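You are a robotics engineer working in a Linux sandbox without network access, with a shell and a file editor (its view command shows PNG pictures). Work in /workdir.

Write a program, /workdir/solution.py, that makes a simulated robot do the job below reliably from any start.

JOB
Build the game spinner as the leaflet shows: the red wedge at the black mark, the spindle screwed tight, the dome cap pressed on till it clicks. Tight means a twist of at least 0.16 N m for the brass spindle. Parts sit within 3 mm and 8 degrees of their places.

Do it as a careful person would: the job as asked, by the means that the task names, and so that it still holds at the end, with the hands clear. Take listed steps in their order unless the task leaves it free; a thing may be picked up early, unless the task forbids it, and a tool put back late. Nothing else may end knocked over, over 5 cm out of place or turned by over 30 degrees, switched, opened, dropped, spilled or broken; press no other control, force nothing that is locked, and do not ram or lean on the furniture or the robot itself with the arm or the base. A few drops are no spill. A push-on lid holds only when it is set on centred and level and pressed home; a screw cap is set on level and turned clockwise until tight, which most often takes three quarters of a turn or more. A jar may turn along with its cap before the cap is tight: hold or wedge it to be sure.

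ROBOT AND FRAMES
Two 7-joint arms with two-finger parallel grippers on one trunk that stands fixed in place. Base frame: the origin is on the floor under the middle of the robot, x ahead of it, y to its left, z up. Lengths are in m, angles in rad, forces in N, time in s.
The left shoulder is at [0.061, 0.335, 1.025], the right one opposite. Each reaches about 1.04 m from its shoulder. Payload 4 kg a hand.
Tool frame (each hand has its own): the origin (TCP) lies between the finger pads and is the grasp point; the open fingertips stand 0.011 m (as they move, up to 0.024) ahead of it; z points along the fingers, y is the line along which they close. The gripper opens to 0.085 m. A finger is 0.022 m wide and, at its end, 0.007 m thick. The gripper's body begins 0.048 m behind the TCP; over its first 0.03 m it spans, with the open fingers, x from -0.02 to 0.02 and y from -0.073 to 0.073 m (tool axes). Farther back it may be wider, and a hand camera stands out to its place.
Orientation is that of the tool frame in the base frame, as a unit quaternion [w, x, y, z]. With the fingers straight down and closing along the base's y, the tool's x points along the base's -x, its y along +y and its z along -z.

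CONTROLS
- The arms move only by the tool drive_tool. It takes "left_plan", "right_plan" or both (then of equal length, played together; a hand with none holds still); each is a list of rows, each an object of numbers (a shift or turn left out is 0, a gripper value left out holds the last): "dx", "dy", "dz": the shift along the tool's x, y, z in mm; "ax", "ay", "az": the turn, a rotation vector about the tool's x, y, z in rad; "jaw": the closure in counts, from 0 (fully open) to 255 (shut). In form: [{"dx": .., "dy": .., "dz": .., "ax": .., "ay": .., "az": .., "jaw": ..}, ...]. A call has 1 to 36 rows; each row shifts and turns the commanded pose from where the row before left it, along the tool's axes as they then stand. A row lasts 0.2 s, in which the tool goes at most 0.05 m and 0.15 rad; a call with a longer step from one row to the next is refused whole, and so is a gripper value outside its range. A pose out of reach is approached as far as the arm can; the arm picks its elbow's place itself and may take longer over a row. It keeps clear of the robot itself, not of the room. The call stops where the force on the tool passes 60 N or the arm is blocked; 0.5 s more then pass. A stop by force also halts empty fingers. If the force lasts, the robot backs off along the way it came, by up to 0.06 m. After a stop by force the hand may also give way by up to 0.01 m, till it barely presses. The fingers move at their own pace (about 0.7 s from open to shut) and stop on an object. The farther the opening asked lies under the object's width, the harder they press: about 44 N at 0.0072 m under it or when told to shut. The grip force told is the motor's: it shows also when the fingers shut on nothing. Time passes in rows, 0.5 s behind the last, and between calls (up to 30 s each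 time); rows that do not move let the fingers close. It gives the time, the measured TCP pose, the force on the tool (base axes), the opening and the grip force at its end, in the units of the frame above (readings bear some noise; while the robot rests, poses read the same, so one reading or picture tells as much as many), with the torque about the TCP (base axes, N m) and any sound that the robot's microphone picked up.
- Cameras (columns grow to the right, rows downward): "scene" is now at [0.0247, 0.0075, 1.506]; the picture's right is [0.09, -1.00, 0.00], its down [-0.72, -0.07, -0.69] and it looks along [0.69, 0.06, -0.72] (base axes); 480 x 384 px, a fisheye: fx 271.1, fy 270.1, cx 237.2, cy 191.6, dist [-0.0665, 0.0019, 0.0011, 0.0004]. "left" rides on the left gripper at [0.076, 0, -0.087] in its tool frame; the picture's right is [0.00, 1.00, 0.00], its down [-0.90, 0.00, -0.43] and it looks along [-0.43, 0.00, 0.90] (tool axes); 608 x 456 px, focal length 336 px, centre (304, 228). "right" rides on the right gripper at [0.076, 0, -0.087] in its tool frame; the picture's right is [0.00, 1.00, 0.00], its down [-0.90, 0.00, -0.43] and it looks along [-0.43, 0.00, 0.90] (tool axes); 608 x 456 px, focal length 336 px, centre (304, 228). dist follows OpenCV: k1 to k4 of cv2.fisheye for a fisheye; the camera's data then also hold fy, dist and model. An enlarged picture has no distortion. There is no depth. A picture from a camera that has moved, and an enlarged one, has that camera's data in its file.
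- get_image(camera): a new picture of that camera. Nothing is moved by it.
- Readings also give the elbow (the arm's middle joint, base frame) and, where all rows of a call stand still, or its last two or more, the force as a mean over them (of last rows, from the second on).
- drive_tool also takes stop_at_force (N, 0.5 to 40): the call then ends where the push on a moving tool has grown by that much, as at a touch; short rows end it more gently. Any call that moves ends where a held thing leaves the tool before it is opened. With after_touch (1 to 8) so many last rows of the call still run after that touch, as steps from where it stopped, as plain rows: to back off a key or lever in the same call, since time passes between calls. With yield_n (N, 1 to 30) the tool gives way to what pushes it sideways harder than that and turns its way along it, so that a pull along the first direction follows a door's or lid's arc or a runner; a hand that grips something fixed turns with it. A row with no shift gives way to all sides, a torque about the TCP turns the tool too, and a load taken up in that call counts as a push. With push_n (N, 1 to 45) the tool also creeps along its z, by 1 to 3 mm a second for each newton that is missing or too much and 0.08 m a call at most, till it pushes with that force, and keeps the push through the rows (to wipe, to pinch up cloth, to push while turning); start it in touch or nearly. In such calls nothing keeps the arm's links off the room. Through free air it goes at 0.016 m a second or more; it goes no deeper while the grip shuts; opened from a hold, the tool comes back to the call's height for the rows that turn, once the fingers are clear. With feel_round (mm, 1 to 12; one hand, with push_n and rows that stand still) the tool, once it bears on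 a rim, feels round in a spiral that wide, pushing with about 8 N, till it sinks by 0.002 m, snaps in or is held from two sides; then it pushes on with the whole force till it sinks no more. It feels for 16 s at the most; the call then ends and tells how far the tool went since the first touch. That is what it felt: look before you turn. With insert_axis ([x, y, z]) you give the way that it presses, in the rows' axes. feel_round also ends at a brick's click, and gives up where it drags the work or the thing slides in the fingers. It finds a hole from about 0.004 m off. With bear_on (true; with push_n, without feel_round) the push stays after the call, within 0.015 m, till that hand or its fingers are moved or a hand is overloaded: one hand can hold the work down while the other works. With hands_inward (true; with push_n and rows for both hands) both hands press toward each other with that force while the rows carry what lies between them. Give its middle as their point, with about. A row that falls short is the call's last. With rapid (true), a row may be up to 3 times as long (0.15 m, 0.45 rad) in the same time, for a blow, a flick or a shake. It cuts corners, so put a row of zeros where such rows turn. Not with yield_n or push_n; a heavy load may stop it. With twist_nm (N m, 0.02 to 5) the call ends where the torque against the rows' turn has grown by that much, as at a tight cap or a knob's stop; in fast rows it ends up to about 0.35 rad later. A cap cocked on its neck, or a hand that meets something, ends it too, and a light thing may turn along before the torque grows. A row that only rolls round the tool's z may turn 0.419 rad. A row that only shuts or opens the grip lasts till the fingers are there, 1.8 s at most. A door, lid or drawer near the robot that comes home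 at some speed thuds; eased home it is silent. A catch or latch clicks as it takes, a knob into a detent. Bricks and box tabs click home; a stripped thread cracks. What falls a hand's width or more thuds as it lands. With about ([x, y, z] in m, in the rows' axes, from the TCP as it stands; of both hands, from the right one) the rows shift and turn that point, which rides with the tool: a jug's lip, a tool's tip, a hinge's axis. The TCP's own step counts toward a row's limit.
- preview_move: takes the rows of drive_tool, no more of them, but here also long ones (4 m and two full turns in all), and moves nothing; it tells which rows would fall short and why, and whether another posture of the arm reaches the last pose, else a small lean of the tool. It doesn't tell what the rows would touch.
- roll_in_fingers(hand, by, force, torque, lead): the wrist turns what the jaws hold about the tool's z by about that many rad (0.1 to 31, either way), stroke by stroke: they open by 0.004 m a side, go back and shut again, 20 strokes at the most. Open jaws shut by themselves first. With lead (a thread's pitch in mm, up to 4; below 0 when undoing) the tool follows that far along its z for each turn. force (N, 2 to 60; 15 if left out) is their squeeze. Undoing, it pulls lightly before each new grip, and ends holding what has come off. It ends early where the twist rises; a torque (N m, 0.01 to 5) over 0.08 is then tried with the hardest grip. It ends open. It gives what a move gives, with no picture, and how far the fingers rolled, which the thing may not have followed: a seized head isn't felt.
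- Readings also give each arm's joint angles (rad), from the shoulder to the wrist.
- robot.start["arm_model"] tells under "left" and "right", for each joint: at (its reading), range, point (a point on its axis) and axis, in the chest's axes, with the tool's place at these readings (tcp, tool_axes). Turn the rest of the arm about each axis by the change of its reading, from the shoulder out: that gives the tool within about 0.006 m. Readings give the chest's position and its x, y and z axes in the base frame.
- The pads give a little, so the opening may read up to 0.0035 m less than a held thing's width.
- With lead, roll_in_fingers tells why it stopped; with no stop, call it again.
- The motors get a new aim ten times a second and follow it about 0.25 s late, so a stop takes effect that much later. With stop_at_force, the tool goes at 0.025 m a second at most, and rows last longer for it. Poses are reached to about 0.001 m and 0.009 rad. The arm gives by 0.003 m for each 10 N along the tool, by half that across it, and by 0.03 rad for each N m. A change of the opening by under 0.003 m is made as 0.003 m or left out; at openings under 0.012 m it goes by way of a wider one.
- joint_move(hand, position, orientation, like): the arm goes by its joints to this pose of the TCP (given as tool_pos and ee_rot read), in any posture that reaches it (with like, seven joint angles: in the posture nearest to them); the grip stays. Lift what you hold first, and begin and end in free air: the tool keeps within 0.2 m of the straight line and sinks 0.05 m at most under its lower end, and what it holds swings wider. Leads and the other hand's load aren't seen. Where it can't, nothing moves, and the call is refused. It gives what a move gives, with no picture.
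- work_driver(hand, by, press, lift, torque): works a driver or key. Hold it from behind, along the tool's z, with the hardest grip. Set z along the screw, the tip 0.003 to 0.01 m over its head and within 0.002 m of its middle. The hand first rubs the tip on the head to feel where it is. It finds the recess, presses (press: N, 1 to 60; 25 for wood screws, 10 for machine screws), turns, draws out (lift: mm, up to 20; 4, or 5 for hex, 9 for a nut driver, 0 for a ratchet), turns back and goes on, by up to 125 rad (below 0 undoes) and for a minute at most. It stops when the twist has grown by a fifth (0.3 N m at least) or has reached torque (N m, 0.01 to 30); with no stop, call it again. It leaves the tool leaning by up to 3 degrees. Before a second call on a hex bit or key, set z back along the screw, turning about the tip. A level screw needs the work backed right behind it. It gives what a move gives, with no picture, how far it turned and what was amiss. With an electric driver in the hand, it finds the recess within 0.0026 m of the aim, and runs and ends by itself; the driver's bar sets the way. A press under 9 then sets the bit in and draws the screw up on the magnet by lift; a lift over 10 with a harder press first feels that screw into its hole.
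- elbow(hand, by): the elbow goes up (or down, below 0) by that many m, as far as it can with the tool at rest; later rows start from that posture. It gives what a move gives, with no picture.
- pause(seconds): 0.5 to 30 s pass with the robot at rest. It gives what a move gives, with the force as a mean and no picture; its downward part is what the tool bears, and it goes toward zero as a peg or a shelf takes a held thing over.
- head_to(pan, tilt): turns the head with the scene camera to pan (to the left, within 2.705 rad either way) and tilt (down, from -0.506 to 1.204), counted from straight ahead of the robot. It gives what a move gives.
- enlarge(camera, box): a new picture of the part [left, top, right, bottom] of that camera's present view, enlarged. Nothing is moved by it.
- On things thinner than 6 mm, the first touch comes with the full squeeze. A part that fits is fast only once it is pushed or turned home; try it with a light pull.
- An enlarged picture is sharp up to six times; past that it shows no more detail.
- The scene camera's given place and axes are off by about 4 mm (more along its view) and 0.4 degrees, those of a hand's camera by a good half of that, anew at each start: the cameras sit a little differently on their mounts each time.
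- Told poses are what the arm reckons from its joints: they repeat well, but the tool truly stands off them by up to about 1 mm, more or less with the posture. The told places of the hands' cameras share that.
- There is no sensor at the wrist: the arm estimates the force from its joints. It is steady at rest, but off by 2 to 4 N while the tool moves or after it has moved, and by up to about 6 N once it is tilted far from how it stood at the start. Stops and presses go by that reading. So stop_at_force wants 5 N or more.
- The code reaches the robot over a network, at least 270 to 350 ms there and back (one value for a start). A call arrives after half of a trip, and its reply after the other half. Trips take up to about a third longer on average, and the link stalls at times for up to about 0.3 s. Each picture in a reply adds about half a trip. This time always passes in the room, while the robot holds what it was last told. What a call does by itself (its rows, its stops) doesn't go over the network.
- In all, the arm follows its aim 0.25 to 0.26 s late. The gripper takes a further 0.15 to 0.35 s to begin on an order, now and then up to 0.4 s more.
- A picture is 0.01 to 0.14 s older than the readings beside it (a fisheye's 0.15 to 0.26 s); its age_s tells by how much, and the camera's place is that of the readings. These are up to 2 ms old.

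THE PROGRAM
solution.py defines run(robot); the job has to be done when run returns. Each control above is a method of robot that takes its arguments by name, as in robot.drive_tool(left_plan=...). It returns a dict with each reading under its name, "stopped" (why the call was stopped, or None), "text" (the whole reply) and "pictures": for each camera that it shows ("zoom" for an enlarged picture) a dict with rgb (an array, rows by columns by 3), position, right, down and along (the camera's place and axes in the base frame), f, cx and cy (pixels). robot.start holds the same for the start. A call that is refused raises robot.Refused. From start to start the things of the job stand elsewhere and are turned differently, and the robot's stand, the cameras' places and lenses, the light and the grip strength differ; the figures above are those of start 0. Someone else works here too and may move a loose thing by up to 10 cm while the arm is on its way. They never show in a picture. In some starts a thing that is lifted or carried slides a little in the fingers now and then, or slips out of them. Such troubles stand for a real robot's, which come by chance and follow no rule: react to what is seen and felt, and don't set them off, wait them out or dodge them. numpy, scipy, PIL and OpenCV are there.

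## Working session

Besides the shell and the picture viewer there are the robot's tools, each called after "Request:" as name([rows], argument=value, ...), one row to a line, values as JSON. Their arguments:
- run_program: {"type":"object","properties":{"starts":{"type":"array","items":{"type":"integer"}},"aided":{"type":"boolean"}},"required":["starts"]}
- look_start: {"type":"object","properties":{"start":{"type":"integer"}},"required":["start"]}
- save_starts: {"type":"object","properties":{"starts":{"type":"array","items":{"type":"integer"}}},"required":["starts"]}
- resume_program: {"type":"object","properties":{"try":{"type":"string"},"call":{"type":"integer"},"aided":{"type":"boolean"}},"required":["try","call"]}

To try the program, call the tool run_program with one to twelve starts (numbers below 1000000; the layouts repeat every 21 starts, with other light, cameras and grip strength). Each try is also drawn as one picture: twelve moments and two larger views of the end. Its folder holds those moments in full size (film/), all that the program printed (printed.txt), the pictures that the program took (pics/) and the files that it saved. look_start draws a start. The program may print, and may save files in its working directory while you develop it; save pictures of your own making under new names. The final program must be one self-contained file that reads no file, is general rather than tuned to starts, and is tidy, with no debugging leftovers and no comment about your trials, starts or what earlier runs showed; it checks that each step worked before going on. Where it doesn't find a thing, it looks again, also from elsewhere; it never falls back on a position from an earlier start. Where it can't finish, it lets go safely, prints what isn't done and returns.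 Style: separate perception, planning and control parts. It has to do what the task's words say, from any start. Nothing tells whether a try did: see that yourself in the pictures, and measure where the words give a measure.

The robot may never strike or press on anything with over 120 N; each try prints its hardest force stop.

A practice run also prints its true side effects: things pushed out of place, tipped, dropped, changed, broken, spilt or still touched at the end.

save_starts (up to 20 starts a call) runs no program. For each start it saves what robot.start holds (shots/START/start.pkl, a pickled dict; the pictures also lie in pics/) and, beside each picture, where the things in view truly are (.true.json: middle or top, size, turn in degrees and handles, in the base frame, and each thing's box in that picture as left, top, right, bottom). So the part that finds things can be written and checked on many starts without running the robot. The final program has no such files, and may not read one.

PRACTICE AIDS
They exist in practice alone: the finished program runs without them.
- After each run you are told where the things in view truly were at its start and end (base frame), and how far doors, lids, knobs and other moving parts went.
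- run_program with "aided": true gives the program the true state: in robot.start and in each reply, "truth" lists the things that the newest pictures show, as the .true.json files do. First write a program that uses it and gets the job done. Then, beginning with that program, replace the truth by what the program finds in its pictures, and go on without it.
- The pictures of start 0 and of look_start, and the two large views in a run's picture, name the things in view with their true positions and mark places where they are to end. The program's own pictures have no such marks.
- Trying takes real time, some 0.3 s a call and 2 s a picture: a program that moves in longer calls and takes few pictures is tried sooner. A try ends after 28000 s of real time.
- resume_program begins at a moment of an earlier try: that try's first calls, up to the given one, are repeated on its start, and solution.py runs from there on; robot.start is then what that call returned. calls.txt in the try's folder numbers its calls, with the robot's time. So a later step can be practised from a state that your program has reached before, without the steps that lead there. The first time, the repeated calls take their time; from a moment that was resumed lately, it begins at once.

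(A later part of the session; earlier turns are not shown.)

View /workdir/dev/m.png

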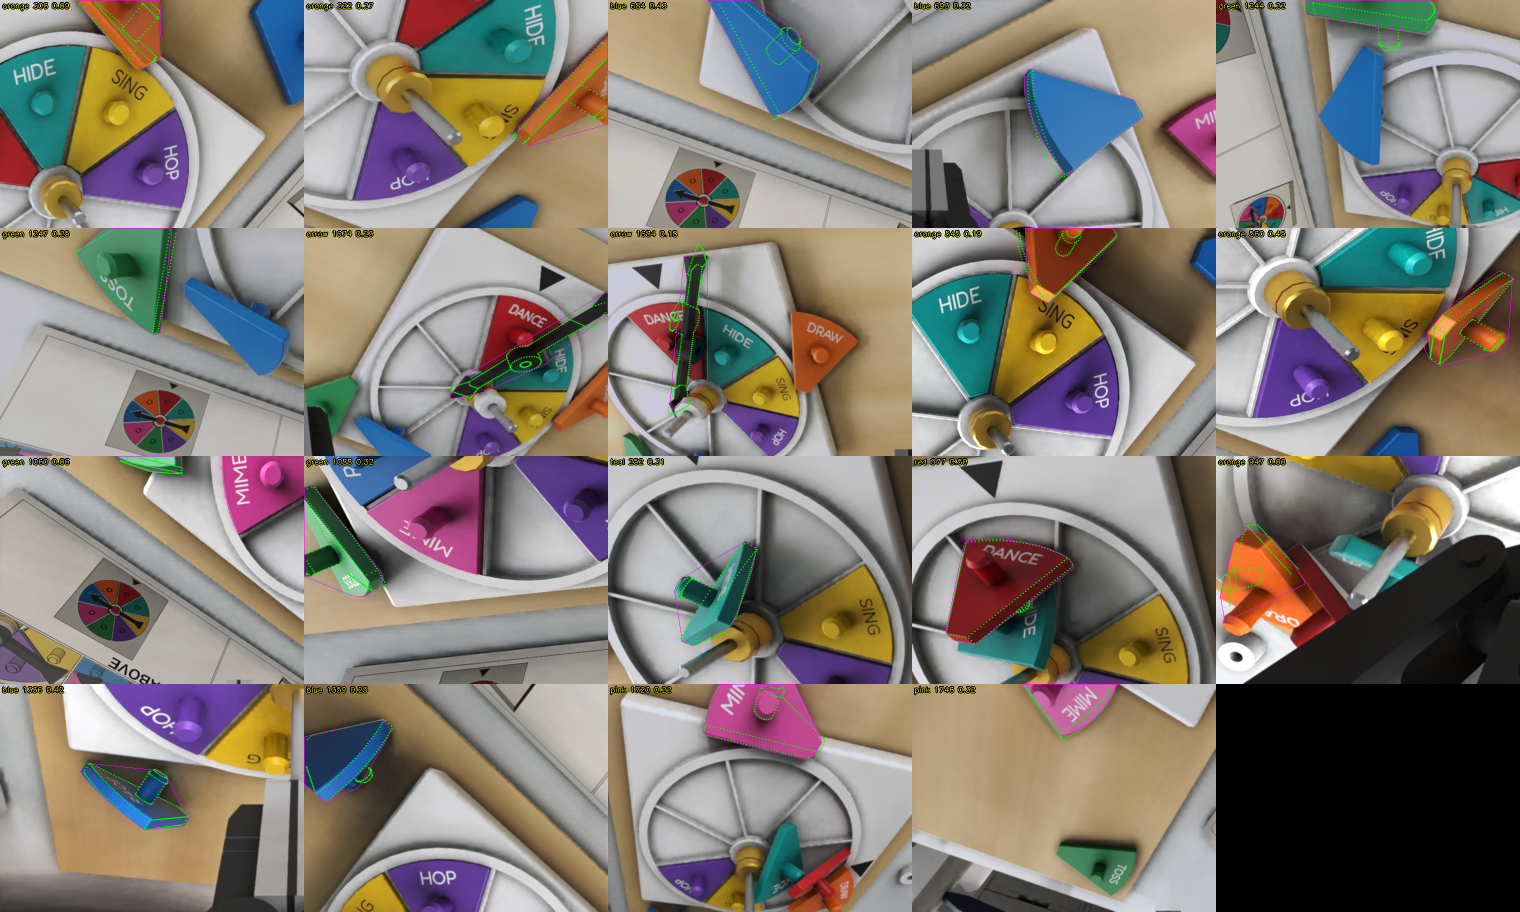

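```bash
cd /workdir/dev; ls; wc -l src/*; cat mk.sh; cat src/a_head.py src/b_shapes.py src/c_parts.py
```

```text
_res.py
_s.py
b1.py
build.sh
cal007.pkl
colstat.py
core.py
core2.py
devlog.py
dims2.py
dims3.py
dims_base.py
dims_f.py
dl.py
dump.py
ev.sh
exp1.py
exp_dims.py
exp_mech.py
exp_mech2.py
exp_mech3.py
exp_mech4.py
exp_mech5.py
exp_survey.py
lib0.py
m.png
m2.png
mk.sh
mkres.py
mont.py
mount0.pkl
o1.txt
o2.txt
old
rl.py
rows.py
src
src_ctx3
stress.py
sub.py
t1.py
t10.py
t11.py
t12.py
t13.py
t14.py
t15.py
t2.py
t3.py
t4.py
t5.py
t6.py
t7.py
t8.py
t9.py
t_base.py
t_cal.py
t_cal2.py
t_cal3.py
t_plan.py
t_plan2.py
t_spot.py
t_v.py
tools_dump.py
   84 src/a_head.py
  121 src/b_shapes.py
  100 src/c_parts.py
  160 src/d_fit.py
  352 src/e_find.py
  213 src/f_plan.py
   94 src/k_kin.py
  123 src/m_arm.py
   49 src/m_arm0.py
  402 src/p_job.py
 1698 total
#!/bin/bash
cd /workdir/dev; cat src/{a_head,b_shapes,c_parts,k_kin,d_fit,e_find,f_plan,m_arm,p_job}.py $1 > ../solution.py; python3 -m py_compile ../solution.py
from contextlib import suppress
from dataclasses import dataclass
from functools import lru_cache

import cv2
import numpy as np
from scipy.spatial.transform import Rotation

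MM = 1e-3
X, Y, Z = np.eye(3)


# --------------------------------------------------------------------------------------
# Geometry
# --------------------------------------------------------------------------------------

def unit(v):
    v = np.asarray(v, float)
    return v / np.maximum(np.linalg.norm(v, axis=-1, keepdims=True), 1e-12)


def flat(v):
    return np.array([v[0], v[1], 0.0])


def heading(angle):
    return np.array([np.cos(angle), np.sin(angle), 0.0])


def azimuth(v):
    return float(np.arctan2(v[1], v[0]))


def wrap(angle):
    return (angle + np.pi) % (2 * np.pi) - np.pi


def between(a, b):
    return float(np.arccos(np.clip(unit(a) @ unit(b), -1, 1)))


def turn(vector):
    return cv2.Rodrigues(np.asarray(vector, float))[0]


def turn_vector(matrix):
    return Rotation.from_matrix(matrix).as_rotvec()


def swing(a, b):
    """The shortest turn that takes direction a to direction b."""
    axis = np.cross(a, b)
    if np.linalg.norm(axis) < 1e-9:
        axis = np.cross(a, X if abs(unit(a)[0]) < 0.9 else Y)
    return turn(unit(axis) * between(a, b))


class Pose:
    """A rigid placement: p is the origin, the columns of R are the axes."""

    def __init__(self, p=(0, 0, 0), R=np.eye(3)):
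        self.p, self.R = np.array(p, float), np.array(R, float)

    def __matmul__(self, other):
        return Pose(self.p + self.R @ other.p, self.R @ other.R)

    def __call__(self, points):
        return np.asarray(points, float) @ self.R.T + self.p

    def inverse(self):
        return Pose(-self.R.T @ self.p, self.R.T)

    def shifted(self, by):
        return Pose(self.p + by, self.R)

    def turned(self, matrix, about):
        return Pose(about + matrix @ (self.p - about), matrix @ self.R)

    x = property(lambda self: self.R[:, 0])
    y = property(lambda self: self.R[:, 1])
    z = property(lambda self: self.R[:, 2])
    yaw = property(lambda self: azimuth(self.x))
    tilt = property(lambda self: between(self.z, Z))


# --------------------------------------------------------------------------------------
# Shapes: convex solids, given in mm, and the edges that a camera sees of them
# --------------------------------------------------------------------------------------

def circle(radius, z=0.0, centre=(0, 0), count=36):
    angles = np.arange(count) * 2 * np.pi / count
    return np.column_stack([centre[0] + radius * np.cos(angles), centre[1] + radius * np.sin(angles),
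                            np.full(count, z)])


def level(outline, z):
    return np.column_stack([outline, np.full(len(outline), z)])


def edge_pieces(starts, ends, first, second, sharp, spacing):
    """Rows of middle, extent, the two adjoining face normals and a flag for a visible crease."""
    counts = np.maximum(1, np.round(np.linalg.norm(ends - starts, axis=1) / spacing)).astype(int)
    index = np.repeat(np.arange(len(starts)), counts)
    number = np.concatenate([np.arange(n) + 0.5 for n in counts])[:, None]
    extent = ((ends - starts) / counts[:, None])[index]
    return np.column_stack([starts[index] + number * extent, extent, first[index], second[index],
                            np.broadcast_to(sharp, len(starts))[index]])


def marking(path, normal=Z, spacing=2.0, closed=True):
    """A line that is seen from the side of `normal`: the mouth of a hole, a printed outline."""
    path = np.array([*path, path[0]] if closed else path, float)
    normals = np.tile(normal, (len(path) - 1, 1))
    return edge_pieces(path[:-1], path[1:], normals, normals, True, spacing)


class Solid:
    """A convex solid through anticlockwise outlines at rising heights."""

    def __init__(self, outlines, spacing=2.0, creased=True):
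        rings = np.array(outlines, float)
        onward = np.roll(rings, -1, 1)
        sides = unit(np.cross(onward[1:] - rings[:-1], rings[1:] - onward[:-1]))
        count = rings.shape[1]
        stack = np.concatenate([np.tile(-Z, (1, count, 1)), sides, np.tile(Z, (1, count, 1))])
        rims = rings, onward, stack[:-1], stack[1:]
        risers = rings[:-1], rings[1:], np.roll(sides, 1, 1), sides
        starts, ends, first, second = (np.concatenate([a.reshape(-1, 3), b.reshape(-1, 3)])
                                       for a, b in zip(rims, risers))
        sharp = creased & ((first * second).sum(1) < 0.75)
        self.edges = edge_pieces(starts, ends, first, second, sharp, spacing)
        self.corners = rings.reshape(-1, 3) * MM
        self.normals = np.concatenate([sides.reshape(-1, 3), [-Z, Z]])
        self.offsets = (self.corners @ self.normals.T).max(0)

    def hides(self, points, eye, swell):
        """Which points have this solid, swollen by `swell`, between themselves and the eye."""
        depth = self.offsets + swell - points @ self.normals.T
        rate = (eye - points) @ self.normals.T
        crossing = depth / np.where(np.abs(rate) < 1e-12, 1e-12, rate)
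        enter = np.where(rate < 0, crossing, 0).max(1)
        leave = np.where(rate >= 0, crossing, 1).min(1)
        return enter < leave

    def clearance(self, points):
        return (points @ self.normals.T - self.offsets).max(1)


def lathe(profile, centre=(0, 0), count=36, **options):
    return Solid([circle(radius, z, centre, count) for radius, z in profile], **options)


def prism(outline, bottom, top, **options):
    return Solid([level(outline, bottom), level(outline, top)], **options)


def rectangle(xs, ys):
    (x0, x1), (y0, y1) = sorted(xs), sorted(ys)
    return [(x0, y0), (x1, y0), (x1, y1), (x0, y1)]


def block(xs, ys, zs, **options):
    return prism(rectangle(xs, ys), *zs, **options)


class Shape:
    """A rigid thing. The first `outlined` solids and the markings give the edges to look for."""

    def __init__(self, solids, markings=(), outlined=None):
        self.solids = solids
        edges = np.concatenate([solid.edges for solid in solids[:outlined]] + list(markings))
        self.points, self.extents = edges[:, :3] * MM, edges[:, 3:6] * MM
        self.first, self.second, self.sharp = edges[:, 6:9], edges[:, 9:12], edges[:, 12] > 0
        self.corners = np.concatenate([solid.corners for solid in solids])
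        self.low, self.high = self.corners.min(0), self.corners.max(0)
        self.middle = (self.low + self.high) / 2
        self.radius = np.linalg.norm(self.corners - self.middle, axis=1).max()
        body = solids[0].corners
        self.body = 0.75 * body + 0.25 * body.mean(0)

    def hides(self, points, eye, swell):
        return np.any([solid.hides(points, eye, swell) for solid in self.solids], axis=0)

    def clearance(self, points, most):
        """How far the nearest of the points stays off the shape, up to `most`."""
        near = points[np.all((points > self.low - most) & (points < self.high + most), axis=1)]
        return min([most] + [solid.clearance(near).min() for solid in self.solids if len(near)])

    def seen_edges(self, eye):
        """Indices of the contours and creases that are seen from `eye`."""
        sight = eye - self.points
        first, second = (self.first * sight).sum(1) > 0, (self.second * sight).sum(1) > 0
        index = np.flatnonzero((first ^ second) | (self.sharp & first & second))
        return index[~self.hides(self.points[index], eye, -0.12 * MM)]



def keeps_off(shape, pose, things, margin):
    for other, place in things:
        if np.linalg.norm(pose(shape.middle) - place(other.middle)) < shape.radius + other.radius + margin:
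            relative = place.inverse() @ pose
            if (other.clearance(relative(shape.points), margin) < margin
                    or shape.clearance(relative.inverse()(other.points), margin) < margin):
                return False
    return True

# --------------------------------------------------------------------------------------
# The kit and its leaflet. The base's frame lies in the wheel's middle, on the pockets'
# floor, with x pointing away from the black mark.
# --------------------------------------------------------------------------------------

POCKET_FLOOR, BOARD_TOP, TABLE_TOP = -1 * MM, -23 * MM, -34 * MM
HUB_TOP, STUD_TOP, PIN_TOP = 7 * MM, 21 * MM, 75 * MM
ARROW_SHAFT = 11.8 * MM
THREAD_LEAD, TIGHTENING_TORQUE = 1.3, 0.27
MARK = np.array([[-125.0, 13.2, 0.5], [-125.0, -13.2, 0.5], [-106.1, 0.0, 0.5]])

BASE = Shape([lathe([(20, 0), (20, 5.5), (18.5, 7)], count=48, spacing=3),
              block((-130, 110), (-110, 110), (-23, 0)),
              lathe([(103, 0), (103, 4)], count=24), lathe([(4, 7), (4, 21)], count=12)],
             [marking(circle(95.8, 5.2, count=180), spacing=4),
              marking(circle(103.1, 5.2, count=180), spacing=4), marking(MARK)], outlined=1)
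BOARD = Shape([block((-165, 135), (-315, 315), (-34, -23), spacing=4)])
TABLE = Shape([block((-900, 900), (-900, 900), (-200, -34), spacing=900)])
LEAFLET_ROOM = Shape([Solid([level(rectangle((153, 500), (-260, 260)), -34),
                             level(rectangle((300, 500), (-260, 260)), 280)], spacing=20)])


def wedge_shape():
    arc = np.linspace(-1, 1, 9) * np.arcsin(34.75 / 95.2)
    outline = np.concatenate([[(20.6, 6.6), (20.6, -6.6)], 95.2 * np.column_stack([np.cos(arc), np.sin(arc)])])
    return Shape([prism(outline, 0.5, 7.4), lathe([(6.4, 7.4), (6.4, 24)], (64, 0), 24, creased=False),
                  lathe([(7.2, 24), (5, 27)], (64, 0), 24)])


def ring_shape(radius, height):
    return Shape([lathe([(radius, 0), (radius, height)])],
                 [marking(circle(4.5, height)), marking(circle(4.5, 0), -Z)])


def arrow_shape():
    return Shape([block((-62.7, 56.3), (-5.9, 5.9), (0.2, 4.7), creased=False), lathe([(13, 0), (13, 13)]),
                  prism([(56.3, -14.7), (81.9, 0), (56.3, 14.7)], 0.2, 4.7, creased=False),
                  prism([(-81.9, 14.7), (-81.9, -14.7), (-62.7, -6.1), (-62.7, 6.1)], 0.2, 4.7, creased=False)],
                 [marking(circle(4.5, 13))])


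@dataclass(frozen=True, eq=False)
class Part:
    name: str
    kind: str               # wedge, spindle, ring, arrow or cap
    shape: Shape
    hue: tuple              # lowest and highest, in degrees; None for a colourless part
    shade: tuple            # range of saturation, or of brightness for a colourless part
    grip: tuple             # the cylinder that the jaws take: x, radius, bottom, top (mm)
    seat: Pose              # its place in the base's frame
    entry: float = PIN_TOP  # the height at which it begins to engage
    travel: float = 0.0     # how far it stands above its seat until it is screwed or pressed home

    @property
    def is_round(self):
        return self.kind not in ("wedge", "arrow")

    @property
    def safe_tilts(self):
        """Tilts from which it drops back upright when it is let go on the table."""
        return {"ring": (0, 0.4, 0.75), "cap": (0, 0.3)}.get(self.kind, (0,))

    @property
    def grip_point(self):
        x, _, bottom, top = self.grip
        return np.array([x, 0, (bottom + top) / 2]) * MM

    @property
    def gape(self):
        """The opening with which the jaws come and go."""
        return self.width + 12 * MM

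    @property
    def width(self):
        return 2 * self.grip[1] * MM


def seat(height, degrees=0):
    return Pose(height * MM * Z, turn(np.radians(degrees) * Z))


WEDGE = wedge_shape()
WEDGES = [Part(f"{colour} wedge", "wedge", WEDGE, hue, (saturation, 1), (64, 7, 10, 26), seat(-1, degrees), HUB_TOP)
          for colour, hue, saturation, degrees in (
              ("purple", (245, 295), 0.25, 45), ("yellow", (40, 65), 0.52, 90),
              ("teal", (163, 195), 0.3, 135), ("red", (-18, 10), 0.4, 180),
              ("orange", (11, 32), 0.52, -135), ("blue", (197, 240), 0.28, -90),
              ("pink", (300, 340), 0.25, -45), ("green", (105, 160), 0.28, 0))]
SPINDLE = Part("spindle", "spindle",
               Shape([lathe([(13.3, 0), (13.3, 22.5), (11.8, 24)]), lathe([(4, 24), (4, 66.8), (2.8, 68)], count=24)],
                     [marking(circle(4.2, 0), -Z)]),
               (25, 58), (0.5, 1), (0, 13.3, 2, 22.5), seat(7), STUD_TOP, 8 * MM)
BUSH = Part("bush", "ring", ring_shape(12, 10), None, (0.45, 3), (0, 12, 0, 10), seat(31))
ARROW = Part("arrow", "arrow", arrow_shape(), None, (0, 0.42), (0, 13, 0, 13), seat(41, -90))
COLLAR = Part("collar", "ring", ring_shape(10.5, 9), None, (0.12, 0.88), (0, 10.5, 0, 9), seat(54))
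CAP = Part("dome cap", "cap", Shape([lathe([(11, 0), (11, 15), (7, 20)])], [marking(circle(4.2, 0), -Z)]),
           (-18, 10), (0.4, 1), (0, 11, 0, 15), seat(66), travel=1.5 * MM)
LEAFLET_ORDER = [SPINDLE, *WEDGES, BUSH, ARROW, COLLAR, CAP]
```

```bash
cd /workdir/dev; cat src/k_kin.py src/d_fit.py
```

```text
# --------------------------------------------------------------------------------------
# The robot's build
# --------------------------------------------------------------------------------------

SHOULDER = np.array([0.061, 0.335, 1.025])
UPPER_ARM, FOREARM, HAND = 0.4208, 0.3143, 0.3095
FINGERS_DOWN = np.diag([-1.0, 1.0, -1.0])
FULL_OPENING = 0.0853
CLEAR_HEIGHT = 1.05
CAMERA_PITCH = np.arctan2(0.4303, 0.9027)
CAMERA_MOUNT = Pose([0.0758, 0, -0.0865], turn(-CAMERA_PITCH * Y) @ turn(np.pi / 2 * Z))


def tool_axes(yaw, lean=0.0):
    """Fingers down, then leaning by `lean` towards the heading `yaw`; the camera trails."""
    return turn(yaw * Z) @ turn(-lean * Y) @ FINGERS_DOWN


def fingertip_reach(opening):
    """How far the fingertips stand ahead of the TCP."""
    return np.sqrt(0.0571 ** 2 - (opening / 2 - 0.0053) ** 2) - 0.0328


OPEN_FINGERTIPS = Shape([block((-20, 20), (-73, 73), (-78, -48))], [
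    marking(np.array(line) * [1, side, 1], X, 1.0, closed=False) for side in (1, -1) for line in (
        [(8.66, 44.2, 10.6), (8.66, 49.5, 10.6)], [(6, 42.84, 10.6), (-6, 42.84, 10.6)],
        [(-11, 42.84, 4), (-11, 42.84, -22)])], outlined=0)


@lru_cache(maxsize=None)
def hand_shape(opening_mm):
    """The gripper in the tool's frame: two pads, their links, the body and the camera."""
    half, tip = opening_mm / 2, fingertip_reach(opening_mm * MM) / MM
    pads = [block((-11, 11), (side * half, side * (half + 6.8)), (tip - 37.5, tip), spacing=3) for side in (1, -1)]
    links = [Solid([level(rectangle((-x, x), (side * inner, side * outer)), z) for x, inner, outer, z in (
        (19.5, min(half, 22), max(half + 40, 62), -52), (14, half + 2, half + 26, tip - 37.5),
        (8, half + 6, half + 11, tip - 14))], spacing=5) for side in (1, -1)]
    body = [block((-20, 20), (-73, 73), (-78, -48), spacing=8), lathe([(48, -330), (48, -135), (39, -78)], count=12, spacing=15),
            block((30, 96), (-24, 24), (-125, -93), spacing=8), block((30, 82), (-46, 46), (-175, -135), spacing=10)]
    return Shape(pads + links + body)


def arm_posture(tool):
    """Shoulder-to-wrist distance and the three wrist angles of the left arm, elbow up."""
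    to_wrist = tool.p - HAND * tool.z - SHOULDER
    stretch = np.linalg.norm(to_wrist)
    across = unit(np.cross(Z, to_wrist))
    cosine = (FOREARM ** 2 + stretch ** 2 - UPPER_ARM ** 2) / (2 * FOREARM * stretch)
    forearm = turn(across * np.arccos(np.clip(cosine, -1, 1))) @ unit(to_wrist)
    hinge = unit(np.cross(forearm, tool.z))
    twist = np.arctan2(np.cross(across, hinge) @ forearm, across @ hinge)
    roll = np.arctan2(np.cross(hinge, -tool.y) @ tool.z, hinge @ -tool.y)
    return stretch, twist, between(forearm, tool.z), roll


def ease_of_fold(posture):
    """Above zero where the arm is not folded too tightly and its wrist is not near flipping over."""
    stretch, twist, bend, _ = posture
    return min((stretch - 0.262) / 0.04, (1.9 - abs(twist)) / 0.6, (bend - 0.2) / 0.2)


def ease_of_reach(tool):
    """Above zero where the arm holds this pose; 1 where it is well away from every limit."""
    stretch, _, bend, roll = posture = arm_posture(tool)
    return min(ease_of_fold(posture), (0.722 - stretch) / 0.02, (1.98 - bend) / 0.15, (2.98 - abs(roll)) / 0.6, 1.0)


def sweep(start, end, step, start_roll=None):
    """Poses along the straight way, turning the way round that the wrist's roll allows."""
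    tilts = [turn_vector(swing(-Z, pose.z)) for pose in (start, end)]
    yaws = [azimuth(-turn(-tilt) @ pose.x) for tilt, pose in zip(tilts, (start, end))]
    spin = wrap(yaws[1] - yaws[0])

    def at(share):
        tilt = turn(tilts[0] + share * (tilts[1] - tilts[0]))
        return Pose(start.p + share * (end.p - start.p), tilt @ tool_axes(yaws[0] + share * spin))

    if start_roll is not None:
        roll = np.unwrap([start_roll] + [arm_posture(at(share))[3] for share in np.linspace(0, 1, 13)])[-1]
        if abs(roll) > np.pi + 0.05:
            spin += 2 * np.pi * np.sign(roll)
    angle = abs(spin) + np.linalg.norm(tilts[1] - tilts[0])
    count = int(np.ceil(max(np.linalg.norm(end.p - start.p) / step, angle / 0.14, 1)))
    return [at(share) for share in np.arange(1, count + 1) / count]


def trace(start, corners, step, roll):
    """Poses straight from corner to corner, with each corner given twice so that it is not cut."""
    poses = [start]
    for corner in corners:
        poses += sweep(poses[-1], corner, step, roll) + [corner]
        roll = arm_posture(corner)[3]
    return poses[1:]

# --------------------------------------------------------------------------------------
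# Perception: pictures, and the fitting of shapes to their edges
# --------------------------------------------------------------------------------------

class View:
    """One picture of the hand camera, with the tool's pose and opening at that moment."""

    def __init__(self, picture, opening, mount=CAMERA_MOUNT, balance=np.ones(3)):
        rgb = np.asarray(picture["rgb"], np.float32) * np.float32(balance)
        self.tone = cv2.GaussianBlur(rgb, (0, 0), 0.7) / max(np.percentile(rgb[::4, ::4].max(2), 80), 20)
        axes = Rotation.from_matrix(np.column_stack([picture[key] for key in ("right", "down", "along")]))
        self.tool = Pose(picture["position"], axes.as_matrix()) @ CAMERA_MOUNT.inverse()
        self.camera = self.tool @ mount
        self.focal, self.centre = picture["f"], np.array([picture["cx"], picture["cy"]]) - 0.5
        self.size = np.array(rgb.shape[1::-1])
        self.fingers = hand_shape(round(opening / MM)).solids[:5]
        self.clear = np.ones(rgb.shape[:2], np.float32)
        for solid in self.fingers:
            hull = cv2.convexHull(np.int32(self.project(self.tool(solid.corners)).clip(-1e4, 1e4)))
            cv2.fillConvexPoly(self.clear, hull, 0)

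    def project(self, points, camera=None):
        local = (camera or self.camera).inverse()(points)
        return self.centre + self.focal * local[..., :2] / np.maximum(local[..., 2:], 1e-3)

    def cast(self, points, z):
        """Where the rays through these points meet the horizontal plane at height z."""
        rays = unit(points - self.camera.p)
        return self.camera.p + rays * (z - self.camera.p[2]) / np.minimum(rays[..., 2:], -0.05)

    def on_level(self, pixels, z):
        return self.cast(self.camera(np.insert((pixels - self.centre) / self.focal, 2, 1, axis=-1)), z)

    def pixel_size(self, point):
        return max((np.asarray(point) - self.camera.p) @ self.camera.z, 0.05) / self.focal

    def shows(self, points, others=()):
        """Which points lie in the picture and are hidden neither by the hand nor by `others`."""
        pixels = self.project(points)
        shown = np.all((pixels >= 4) & (pixels <= self.size - 5), axis=-1)
        for solids, place in [(self.fingers, self.tool)] + [(shape.solids, place) for shape, place in others]:
            local, eye = place.inverse()(points), place.inverse()(self.camera.p)
            for solid in solids:
                shown[shown] = ~solid.hides(local[shown], eye, 0.6 * MM)
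        return shown

    def sample(self, pixels):
        pixels = np.asarray(pixels, np.float32)
        values = cv2.remap(self.tone, pixels.reshape(len(pixels), -1, 2), None, cv2.INTER_LINEAR,
                           borderMode=cv2.BORDER_REPLICATE)
        return values.reshape(pixels.shape[:-1] + (3,))


def coloured_like(part, tones):
    """Which of these white-balanced tones can belong to the part."""
    hue, saturation, value = np.moveaxis(cv2.cvtColor(tones.reshape(len(tones), -1, 3), cv2.COLOR_RGB2HSV), 2, 0)
    low, high = part.shade
    if part.hue is None:
        like = (low <= value) & (value <= high) & (saturation * value < 0.07 + 0.15 * value)
    else:
        like = ((hue - part.hue[0]) % 360 < part.hue[1] - part.hue[0]) & (saturation > low) & (value > 0.12)
    return like.reshape(tones.shape[:-1])


class Outline:
    """The edges of a shape that a view should show: place on the shape, pixel, normal, length."""

    def __init__(self, view, shape, pose, others=()):
        index = shape.seen_edges(pose.inverse()(view.camera.p))
        shown = view.shows(pose(shape.points[index]), others) | (shape is OPEN_FINGERTIPS)
        self.share = shown.mean() if len(index) else 0.0
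        self.view, self.points = view, shape.points[index[shown]]
        self.pixels = view.project(pose(self.points))
        along = view.project(pose(self.points + 0.1 * shape.extents[index[shown]])) - self.pixels
        self.normals = unit(along)[:, ::-1] * [1, -1]
        self.pixel_size = view.pixel_size(pose(shape.middle))
        self.lengths = 10 * np.linalg.norm(along, axis=1) * self.pixel_size / MM

    def __len__(self):
        return len(self.points)

    def match(self, reach):
        """Looks along each normal, `reach` far, for the likeliest edge in the picture."""
        self.reach = reach = max(reach / self.pixel_size, 2.0)
        step = max(0.5, reach / 24)
        offsets = np.arange(-reach - 2 * step, reach + 2.01 * step, step)
        line = self.pixels[:, None] + offsets[None, :, None] * self.normals[:, None]
        sideways = 1.5 * (self.normals[:, ::-1] * [1, -1])[:, None]
        left, middle, right = (self.view.sample(line + k * sideways) for k in (-1, 0, 1))
        profile = (left + middle + right) / 3
        slope = np.linalg.norm(profile[:, 2:] - profile[:, :-2], axis=2) / (2 * step)
        askew = np.linalg.norm(right - left, axis=2)[:, 2:-2] / 3
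        before, here, after, offsets = slope[:, :-2], slope[:, 1:-1], slope[:, 2:], offsets[2:-2]
        strength = ((here >= before) & (here > after)) * np.maximum(here - askew, 0)
        merit = np.sqrt(np.minimum(strength, 0.15)) * np.exp(-0.5 * (offsets / (0.7 * reach)) ** 2)
        best = np.arange(len(self)), merit.argmax(1)
        curve = np.maximum(2 * here[best] - before[best] - after[best], 1e-6)
        self.offsets = offsets[best[1]] + step * np.clip(0.5 * (after[best] - before[best]) / curve, -0.5, 0.5)
        self.found = self.pixels + self.offsets[:, None] * self.normals
        self.weights = self.lengths * np.clip((strength[best] - 0.006) / 0.03, 0, 1)
        return self

    def misses(self, pose, camera=None):
        """Distances to the matched edges, in units of the expected scatter."""
        gaps = ((self.view.project(pose(self.points), camera) - self.found) * self.normals).sum(1)
        return gaps / (self.reach / 3)


def solve(residuals, values, weights, rounds=4):
    """Robust Gauss-Newton. The values count in units of their prior spread around zero."""
    identity = np.eye(len(values))
    for _ in range(rounds):
        now = residuals(values)
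        slopes = np.column_stack([(residuals(values + step) - now) / 1e-4 for step in 1e-4 * identity])
        trust = 0.1 * weights / (1 + now ** 2) ** 2
        values = values - np.linalg.solve(slopes.T @ (trust[:, None] * slopes) + identity,
                                          slopes.T @ (trust * now) + values)
    return values


def refine(views, shape, start, spread, others=(), reaches=(3, 1.5, 0.8, 0.4), axes=np.eye(3)):
    """Fits a pose near `start`. `spread` is what shift (mm) and turn (rad) along `axes` to expect."""
    spread = np.array(spread) * [MM, MM, MM, 1, 1, 1]
    pivot = start(shape.middle)

    def placed(values):
        shift, twist = (values * spread).reshape(2, 3) @ axes.T
        return start.turned(turn(twist), pivot).shifted(shift)

    values = np.zeros(6)
    for reach in reaches:
        outlines = [Outline(view, shape, placed(values), others) for view in views]
        outlines = [outline.match(reach * MM) for outline in outlines if len(outline) > 5]
        if outlines:
            values = solve(lambda v: np.concatenate([outline.misses(placed(v)) for outline in outlines]),
                           values, np.concatenate([outline.weights for outline in outlines]))
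    return placed(values)


def edge_support(view, shape, pose, others=(), least_share=0.3):
    """The share of the shape's visible edges that the picture bears out, in the direction where it is least."""
    outline = Outline(view, shape, pose, others)
    if len(outline) < 8 or outline.share < least_share:
        return 0.0
    outline.match(0.6 * MM)
    close = np.abs(outline.offsets) < max(0.35 * MM / outline.pixel_size, 0.9)
    across = (outline.normals @ circle(1, count=16)[:8, :2].T) ** 2
    return float(((outline.weights * close) @ across / (outline.lengths @ across + 0.5)).min())


def support(view, part, pose, others=()):
    """How well edges and colour together bear out that the part is at this pose (0 to 1)."""
    body = pose(part.shape.body)
    body = body[view.shows(body + 4 * MM * unit(view.camera.p - body), others)]
    if len(body) < 3:
        return 0.0
    colour = coloured_like(part, view.sample(view.project(body))).mean()
    return edge_support(view, part.shape, pose, others) * min(1.0, colour / 0.6)
```

```bash
cd /workdir/dev; cat src/e_find.py
```

```text
# --------------------------------------------------------------------------------------
# Perception: what is known of the table, and the search for the base and the parts
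# --------------------------------------------------------------------------------------

BORNE_OUT = 0.45    # the least support at which a fit is believed
BEYOND_DOUBT = 0.7  # the support at which the search for a part ends


class Scene:
    """The base, the board under it, the parts fitted so far and the loose ones as last seen."""

    def __init__(self, base):
        self.base = self.board = base
        self.loose, self.fitted = {}, []

    def seat(self, part):
        return self.base @ part.seat

    def target(self, part):
        """Where the part should be now: a loose one has yet to be screwed or pressed home."""
        return self.seat(part).shifted(0 if part in self.fitted else part.travel * Z)

    def sits(self, part, pose):
        """Whether the pose is well within what the job allows, between the target and the seat."""
        seat_pose, target = self.seat(part), self.target(part)
        miss = pose(part.shape.middle) - seat_pose(part.shape.middle)
        miss -= np.clip(miss[2], 0, target.p[2] - seat_pose.p[2]) * Z
        tilt = min(pose.tilt, np.pi - pose.tilt) if part.kind == "ring" else pose.tilt
        return np.linalg.norm(miss) < 2 * MM and tilt < 0.05 and (part.is_round or between(pose.x, seat_pose.x) < 0.07)

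    def things(self, but=None):
        places = {**self.loose, **{part: self.seat(part) for part in self.fitted}}
        return [(part.shape, pose) for part, pose in places.items() if part is not but]

    @staticmethod
    def over(shape, pose, point):
        local = pose.inverse()(point)
        return bool(np.all(((shape.low < local) & (local < shape.high))[:2]))

    def ground(self, point):
        for shape, pose, top in ((BASE, self.base, POCKET_FLOOR), (BOARD, self.board, BOARD_TOP)):
            if self.over(shape, pose, point):
                return pose.p[2] + top
        return self.board.p[2] + TABLE_TOP

    def resting(self, part, axes, point):
        """The part, turned as `axes` say, with its middle over `point` and its lowest corner on the ground."""
        lowest = (part.shape.corners @ axes[2]).min()
        return Pose(flat(point - axes @ part.shape.middle) + (self.ground(point) - lowest) * Z, axes)

    def in_work_area(self, points):
        x, y, _ = self.board.inverse()(points).T
        behind = np.where(np.abs(y) < LEAFLET_ROOM.high[1], 0.04, 0.12)
        return (-0.56 < x) & (x < BOARD.high[0] + behind) & (np.abs(y) < BOARD.high[1] + 0.12)


def grid(count, cell):
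    steps = np.arange(-count, count + 1) * cell
    return steps[None, :, None] * X + steps[:, None, None] * Y


def chart(view, centre, count, cell, part=None):
    """The picture redrawn on the level through `centre`: its edge directions, and the part's colour."""
    pixels = np.float32(view.project(centre + grid(count, cell)))
    smooth = cv2.GaussianBlur(view.tone, (0, 0), max(0.3, 0.4 * cell / view.pixel_size(centre)))
    tones = cv2.remap(smooth, pixels, None, cv2.INTER_LINEAR, borderMode=cv2.BORDER_REPLICATE)
    clear = cv2.remap(view.clear, pixels, None, cv2.INTER_LINEAR)
    gx, gy = (cv2.Sobel(tones, -1, *order, scale=1 / 8) for order in ((1, 0), (0, 1)))
    xx, xy, yy = (gx * gx).sum(2), (gx * gy).sum(2), (gy * gy).sum(2)
    edges = np.dstack([yy - xx, -2 * xy]) * (clear / (xx + yy + 0.018 ** 2))[..., None]
    return cv2.GaussianBlur(edges, (0, 0), 1.0), clear * (coloured_like(part, tones) if part else 1)


def slide_over(view, shape, poses, reach, part=None):
    """Slides each pose up to `reach` over the level. Gives a map of merits for each, and the map's shifts."""
    centre = np.mean([pose(shape.middle) for pose in poses], axis=0)
    cell = np.clip(max(0.8 * view.pixel_size(centre), shape.radius / 40), 0.4 * MM, 2 * MM)
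    span, slide = int(1.25 * shape.radius / cell) + 2, int(reach / cell)
    edges, colour = chart(view, centre, span + slide, cell, part)

    def response(layer, points, values):
        columns, rows, _ = np.clip(np.round((points - centre) / cell).astype(int) + span, 0, 2 * span).T
        template = np.zeros((2 * span + 1, 2 * span + 1) + layer.shape[2:], np.float32)
        np.add.at(template, (rows, columns), values)
        return cv2.matchTemplate(layer, template, cv2.TM_CCORR)

    def merits(pose):
        index = shape.seen_edges(pose.inverse()(view.camera.p))
        points, ahead = (view.cast(pose(shape.points[index] + k * shape.extents[index]), centre[2]) for k in (0, 1))
        along = (ahead - points) @ [1, 1j, 0]
        doubled = along ** 2 / (np.abs(along) + 1e-9)
        lengthwise = (doubled * doubled.sum().conjugate()).real > 0
        groups = (lengthwise, ~lengthwise) if part and part.is_round else (slice(None),)
        merit = np.min([response(edges, points[group], doubled[group, None].view(float) / np.abs(doubled[group]).sum())
                        for group in groups], axis=0)
        if part:
            body = view.cast(pose(shape.body), centre[2])
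            merit *= np.minimum(response(colour, body, 1 / len(body)) / 0.7, 1)
        return merit

    return np.array([merits(pose) for pose in poses]), grid(slide, cell)


def search(view, shape, poses, reach, part=None):
    """Each of the poses where it fits best within `reach`: (merit, pose), the best first."""
    maps, shifts = slide_over(view, shape, poses, reach, part)
    return sorted(((merits.max(), pose.shifted(shifts.reshape(-1, 3)[merits.argmax()]))
                   for merits, pose in zip(maps, poses)), key=lambda hit: -hit[0])


@lru_cache(maxsize=None)
def ways_to_lie(kind):
    """Orientations in which a part of this kind can come to rest."""
    if kind in ("wedge", "arrow"):
        return [turn(yaw * Z) for yaw in np.radians(np.arange(0, 360, 6))]
    tilts, step = {"ring": ((22, 45, 68, 90), 24), "cap": ((25, 50, 75, 90, 115, 145, 180), 26),
                   "spindle": ((70, 90, 105), 9)}[kind]
    return [np.eye(3)] + [turn(yaw * Z) @ turn(tilt * Y) for tilt in np.radians(tilts) for yaw in np.linspace(
        0, 2 * np.pi, max(1, round(360 * np.sin(tilt) / step)), endpoint=False)]


def resting_poses(scene, part, point):
    return [scene.resting(part, axes, point) for axes in ways_to_lie(part.kind)]


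def sightings(view, scene, part, on_base, tile=0.08):
    """Points in a wide picture at which the part may lie, the likeliest first."""
    like = cv2.erode(np.uint8(coloured_like(part, view.tone) * view.clear), np.ones((3, 3)))
    contrast = cv2.morphologyEx(view.tone, cv2.MORPH_GRADIENT, np.ones((7, 7))).max(2)
    points = view.on_level(1.0 * np.argwhere(like * (contrast > 0.12))[:, ::-1], scene.board.p[2] + BOARD_TOP)
    tiles, counts = np.unique(np.round(points[scene.in_work_area(points)] / tile), axis=0, return_counts=True)
    others, hits = scene.things(part), []
    for centre in tile * tiles[counts > 8]:
        poses = resting_poses(scene, part, centre)
        maps, shifts = slide_over(view, part.shape, poses, 0.55 * tile, part)
        best = maps.max(0)
        for row, column in np.argwhere((best > 0.15) & (best == cv2.dilate(best, np.ones((15, 15))))):
            pose = poses[maps[:, row, column].argmax()].shifted(shifts[row, column])
            hits.append((best[row, column], pose))
    places = []
    for merit, pose in sorted(hits, key=lambda hit: -hit[0]):
        point = pose(part.shape.middle)
        if (len(places) < 14 and scene.in_work_area(point) and (on_base or not scene.over(BASE, scene.base, point))
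                and all(np.linalg.norm(point - other) > 0.015 for _, other in places)
                and view.shows(pose(part.shape.body), others).mean() > 0.3):
            places.append((merit + recognise(view, scene, part, point, 0.008)[0], point))
    return [point for _, point in sorted(places, key=lambda place: -place[0])]


def shows_bore(part, pose, eye):
    """From 0 where a ring is seen edge-on, as any pair of corners may look, to 1 where its bore is plain."""
    return np.clip(abs(unit(eye - pose(part.shape.middle)) @ pose.z) / 0.2 - 1, 0, 1) if part.kind == "ring" else 1.0


def fit_loose(views, scene, part, start):
    """Fits a pose near `start`; a part that stands flat on the ground is taken to do so exactly."""
    others = scene.things(part) + [(BASE, scene.base)]

    def rated(pose):
        in_sight = min(view.shows(pose(part.shape.corners)).mean() for view in views)
        bore = max(shows_bore(part, pose, view.camera.p) for view in views)
        return min(support(view, part, pose, others) for view in views) * min(1, in_sight / 0.8) * (0.62 + 0.38 * bore), pose

    best = rated(refine(views, part.shape, start, (3, 3, 5, 0.2, 0.2, 0.1), others))
    pose = best[1]
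    if pose.tilt < 0.2 or (part.kind == "ring" and pose.tilt > np.pi - 0.2):
        point = views[-1].cast(pose(part.shape.middle), scene.ground(pose(part.shape.middle)) + part.shape.middle[2])
        level_pose = scene.resting(part, turn(pose.yaw * Z), point)
        merit, level_pose = rated(refine(views, part.shape, level_pose, (2, 2, 0.5, 0, 0, 0.05), others, (1.5, 0.8, 0.4)))
        if merit > best[0] - 0.06:
            return merit, level_pose
    return best


def recognise(view, scene, part, point, reach):
    """The best borne-out pose of the part within `reach` of the line of sight to `point`: (merit, pose)."""
    for _ in range(2):
        point = view.cast(point, scene.ground(point) + 8 * MM)
    hits = search(view, part.shape, resting_poses(scene, part, point), reach, part)
    fits = [fit_loose([view], scene, part, pose) for merit, pose in hits[:4] if merit > max(0.15, 0.8 * hits[0][0])]
    return max(fits, key=lambda fit: fit[0] + 0.05 * (fit[1].tilt < 1e-3), default=(0.0, None))


@lru_cache(maxsize=None)
def all_turns():
    return np.float32(Rotation.random(16000, np.random.default_rng(0)).as_matrix())


def colour_patch(view, part, point):
    """The convex outline, in pixels, of the part's colour around the point; None where there is none."""
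    like = cv2.morphologyEx(np.uint8(coloured_like(part, view.tone) * view.clear), cv2.MORPH_OPEN, np.ones((5, 5)))
    _, labels, stats, middles = cv2.connectedComponentsWithStats(like)
    near = np.linalg.norm(middles[1:] - view.project(point), axis=1) < part.shape.radius / view.pixel_size(point)
    areas = near * stats[1:, cv2.CC_STAT_AREA]
    if not areas.any():
        return None
    pixels = np.argwhere(np.isin(labels, 1 + np.flatnonzero(areas > 0.2 * areas.max())))[:, ::-1]
    return np.float32(cv2.convexHull(np.int32(pixels))[:, 0])


def calipers(pixels):
    """The middle of a convex outline, and how far it reaches from there in 24 directions."""
    directions = np.float32(circle(1, count=24)[:, :2])
    reaches = np.stack([(pixels @ direction).max(-1) for direction in directions], axis=-1)
    middle = reaches @ directions / 12
    return middle, reaches - middle @ directions.T


def recognise_tumbled(view, scene, part, point):
    """Like `recognise`, for a part that has fallen and may lie any way up, on top of other things."""
    patch = colour_patch(view, part, point)
    if patch is None:
        return 0.0, None
    middle, reaches = calipers(patch)
    point, eye = view.on_level(middle, scene.base.p[2] + 5 * MM), view.camera.p
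    middles, models = calipers(np.float32(view.project(point + (part.shape.corners - part.shape.middle) @ all_turns().mT)))
    scales = reaches.mean() / models.mean(1)
    misfits = np.abs(scales[:, None] * models / reaches.mean() - reaches / reaches.mean()).mean(1) + 0.5 * (scales - 1) ** 2
    starts = []
    for index in np.argsort(misfits)[:150]:
        axes = np.float64(all_turns()[index])
        if len(starts) < 16 and all(np.trace(axes.T @ start.R) < 2.92 for start in starts):
            centre = view.on_level(middle - scales[index] * (middles[index] - middle), point[2])
            starts.append(Pose(eye + (centre - eye) / scales[index] - axes @ part.shape.middle, axes))
    starts = [refine([view], part.shape, start, (3, 3, 6, 0.15, 0.15, 0.15), reaches=(6, 4)) for start in starts]
    return max((fit_loose([view], scene, part, start) for start in starts), key=lambda fit: fit[0])


def fit_pair(first, second, scene, part, pose):
    """Fits two views together, from the likeliest depths along the first one's line of sight."""
    sight = unit(pose(part.shape.middle) - first.camera.p)
    others = scene.things(part) + [(BASE, scene.base)]
    starts = [pose.shifted(depth * sight) for depth in np.arange(-20, 21, 4) * MM]
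    starts = [refine([second], part.shape, start, (1, 1, 1, 0, 0, 0), others, (1.5, 0.6)) for start in starts]
    starts = sorted(starts, key=lambda start: -support(second, part, start, others))[:2]
    starts.append(recognise(second, scene, part, pose(part.shape.middle), 0.015)[1] or pose)
    return max((fit_loose([first, second], scene, part, start) for start in starts), key=lambda fit: fit[0])


def is_grounded(scene, part, pose):
    """Whether the part at this pose touches something, and sinks into neither table nor board."""
    ground = [(TABLE, scene.board), (BOARD, scene.board)]
    return (keeps_off(part.shape, pose, ground, -3 * MM)
            and not keeps_off(part.shape, pose, ground + [(BASE, scene.base)] + scene.things(part), 3 * MM))


def fit_seated(view, scene, part):
    """Fits the part at or near its seat: (merit, pose)."""
    others = scene.things(part) + [(BASE, scene.base)]
    spread = (0.4, 0.4, 3, 0.02, 0.02, 0) if part.is_round else (1, 1, 2, 0.04, 0.04, 0.05)
    pose = refine([view], part.shape, scene.target(part), spread, others)
    return support(view, part, pose, others), pose


def fit_again(view, scene, part, pose):
    """The part's pose in a fresh picture, if it is still about where it was; else None."""
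    others = scene.things(part) + [(BASE, scene.base)]
    pose = refine([view], part.shape, pose, (3, 3, 0.3, 0.005, 0.005, 0 if part.is_round and pose.tilt < 0.1 else 0.04), others)
    return pose if support(view, part, pose, others) > BORNE_OUT else None


def find_arrow(view, scene):
    """The fitted arrow's pose, however it has spun on its pin; None if it is not seen."""
    poses = [scene.seat(ARROW) @ Pose(R=axes) for axes in ways_to_lie(ARROW.kind)]
    fits = (fit_again(view, scene, ARROW, pose) for _, pose in search(view, ARROW.shape, poses, 3 * MM, ARROW)[:4])
    return next(filter(None, fits), None)


def fit_held(view, part, held):
    """The part's pose in the tool's frame, which may have changed from `held`; None if it is not seen."""
    def rated(handicap, twist, shift):
        start = held.turned(turn(twist), held(part.grip_point)).shifted(shift * MM)
        spread = 1.5, 0.3, 1 if handicap > 0.05 else 0.4, 0.008, 0.05, 0 if part.is_round else 0.05
        pose = refine([view], part.shape, view.tool @ start, spread, axes=view.tool.R)
        return edge_support(view, part.shape, pose) - handicap, view.tool.inverse() @ pose

    spins = [0] if part.is_round else np.arange(-4, 5) * 0.06
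    fits = [rated(0.1 * abs(spin), spin * held.z, 0 * Z) for spin in spins]
    if max(merit for merit, _ in fits) < 0.7:
        fits += [rated(0.08, pitch * Y + spin * held.z, shift) for pitch in (0, 0.12, -0.12, 0.3, -0.3, 0.5, -0.5)
                 for spin in (spins if pitch == 0 else [0]) for shift in (0 * Z, 4 * Z, 8 * Z, -2.5 * Z, 4 * X, -4 * X)]
    merit, pose = max(fits, key=lambda fit: fit[0])
    return pose if merit > 0.35 else None


def fit_base(view, scene, hidden_by=()):
    """The base's pose in a fresh picture, if it is still about where it was; else None."""
    others = scene.things() + list(hidden_by)
    pose = refine([view], BASE, scene.base, (2, 2, 0.2, 0, 0, 0.006), others, (2.5, 1.2, 0.6))
    return pose if edge_support(view, BASE, pose, others, 0.1) > 0.5 else None


def find_wheel(view, heights, near=None):
    """The wheel's middle at the best of these heights, anywhere in the picture or close to `near`."""
    hits = [search(view, BASE, [Pose(view.on_level(view.centre, z) if near is None else view.cast(near, z))],
                   0.4 if near is None else 0.03)[0] for z in heights]
    merit, pose = max(hits, key=lambda hit: hit[0])
    return pose.p if merit > 0.25 else None


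def find_mark(view, hub):
    """The base's pose, from the black mark on the white plate; None where the mark is not seen."""
    probes = np.concatenate([(MARK + MARK.mean(0)) / 2, [(-112, 14, 0), (-112, -14, 0), (-119, 20, 0), (-119, -20, 0)]])
    yaws = np.radians(np.arange(360))
    spots = np.array([Pose(hub, turn(yaw * Z))(probes * MM) for yaw in yaws])
    brightness = view.sample(view.project(spots)).max(2)
    shown = view.shows(spots.reshape(-1, 3)).reshape(len(yaws), -1).all(1)
    contrast = shown * (brightness[:, 3:].min(1) - brightness[:, :3].mean(1))
    if contrast.max() < 0.25:
        return None
    return Pose(hub, turn(np.angle(np.exp(1j * yaws) @ (contrast > 0.8 * contrast.max())) * Z))


def white_balance(view, base):
    """Channel gains that make the base's white plate grey."""
    spots = base(circle(88, count=90) * MM)
    white = np.median(view.sample(view.project(spots[view.shows(spots)])), axis=0)
    return white.mean() / white


def calibrate(views, base):
    """The camera's true mount and the base's pose, from views of the base from several sides."""
    spread = np.array([3 * MM] * 3 + [0.005] * 3 + [10 * MM] * 3 + [0.05])

    def placed(values):
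        step = values * spread
        return CAMERA_MOUNT @ Pose(step[:3], turn(step[3:6])), Pose(base.p + step[6:9], turn(step[9] * Z) @ base.R)

    def residuals(values):
        mount, pose = placed(values)
        return np.concatenate([outline.misses(pose, outline.view.tool @ mount) for outline in wheels]
                              + [outline.misses(Pose(), mount) for outline in fingertips])

    wheels, fingertips, values = [], [], np.zeros(10)
    for view in views:
        hub = find_wheel(view, base.p[2] + np.array([-8, -4, 0, 4, 8]) * MM, base.p)
        if hub is not None:
            seen = refine([view], BASE, Pose(hub, base.R), (3, 3, 3, 0.004, 0.004, 0.03))
            wheels.append(Outline(view, BASE, seen).match(1 * MM))
    for slack in (20, 6, 2):
        values = solve(lambda v: residuals(v) / slack, values, np.concatenate([outline.weights for outline in wheels]))
    for reach in (3, 2, 1.2, 0.8):
        mount, pose = placed(values)
        for view in views:
            view.camera = view.tool @ mount
        wheels = [Outline(view, BASE, pose).match(reach * MM) for view in views]
        fingertips = [Outline(view, OPEN_FINGERTIPS, view.tool).match(reach * MM) for view in views]
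        values = solve(residuals, values, np.concatenate([outline.weights for outline in wheels]
                                                         + [8 * outline.weights for outline in fingertips]))
    return placed(values)
```

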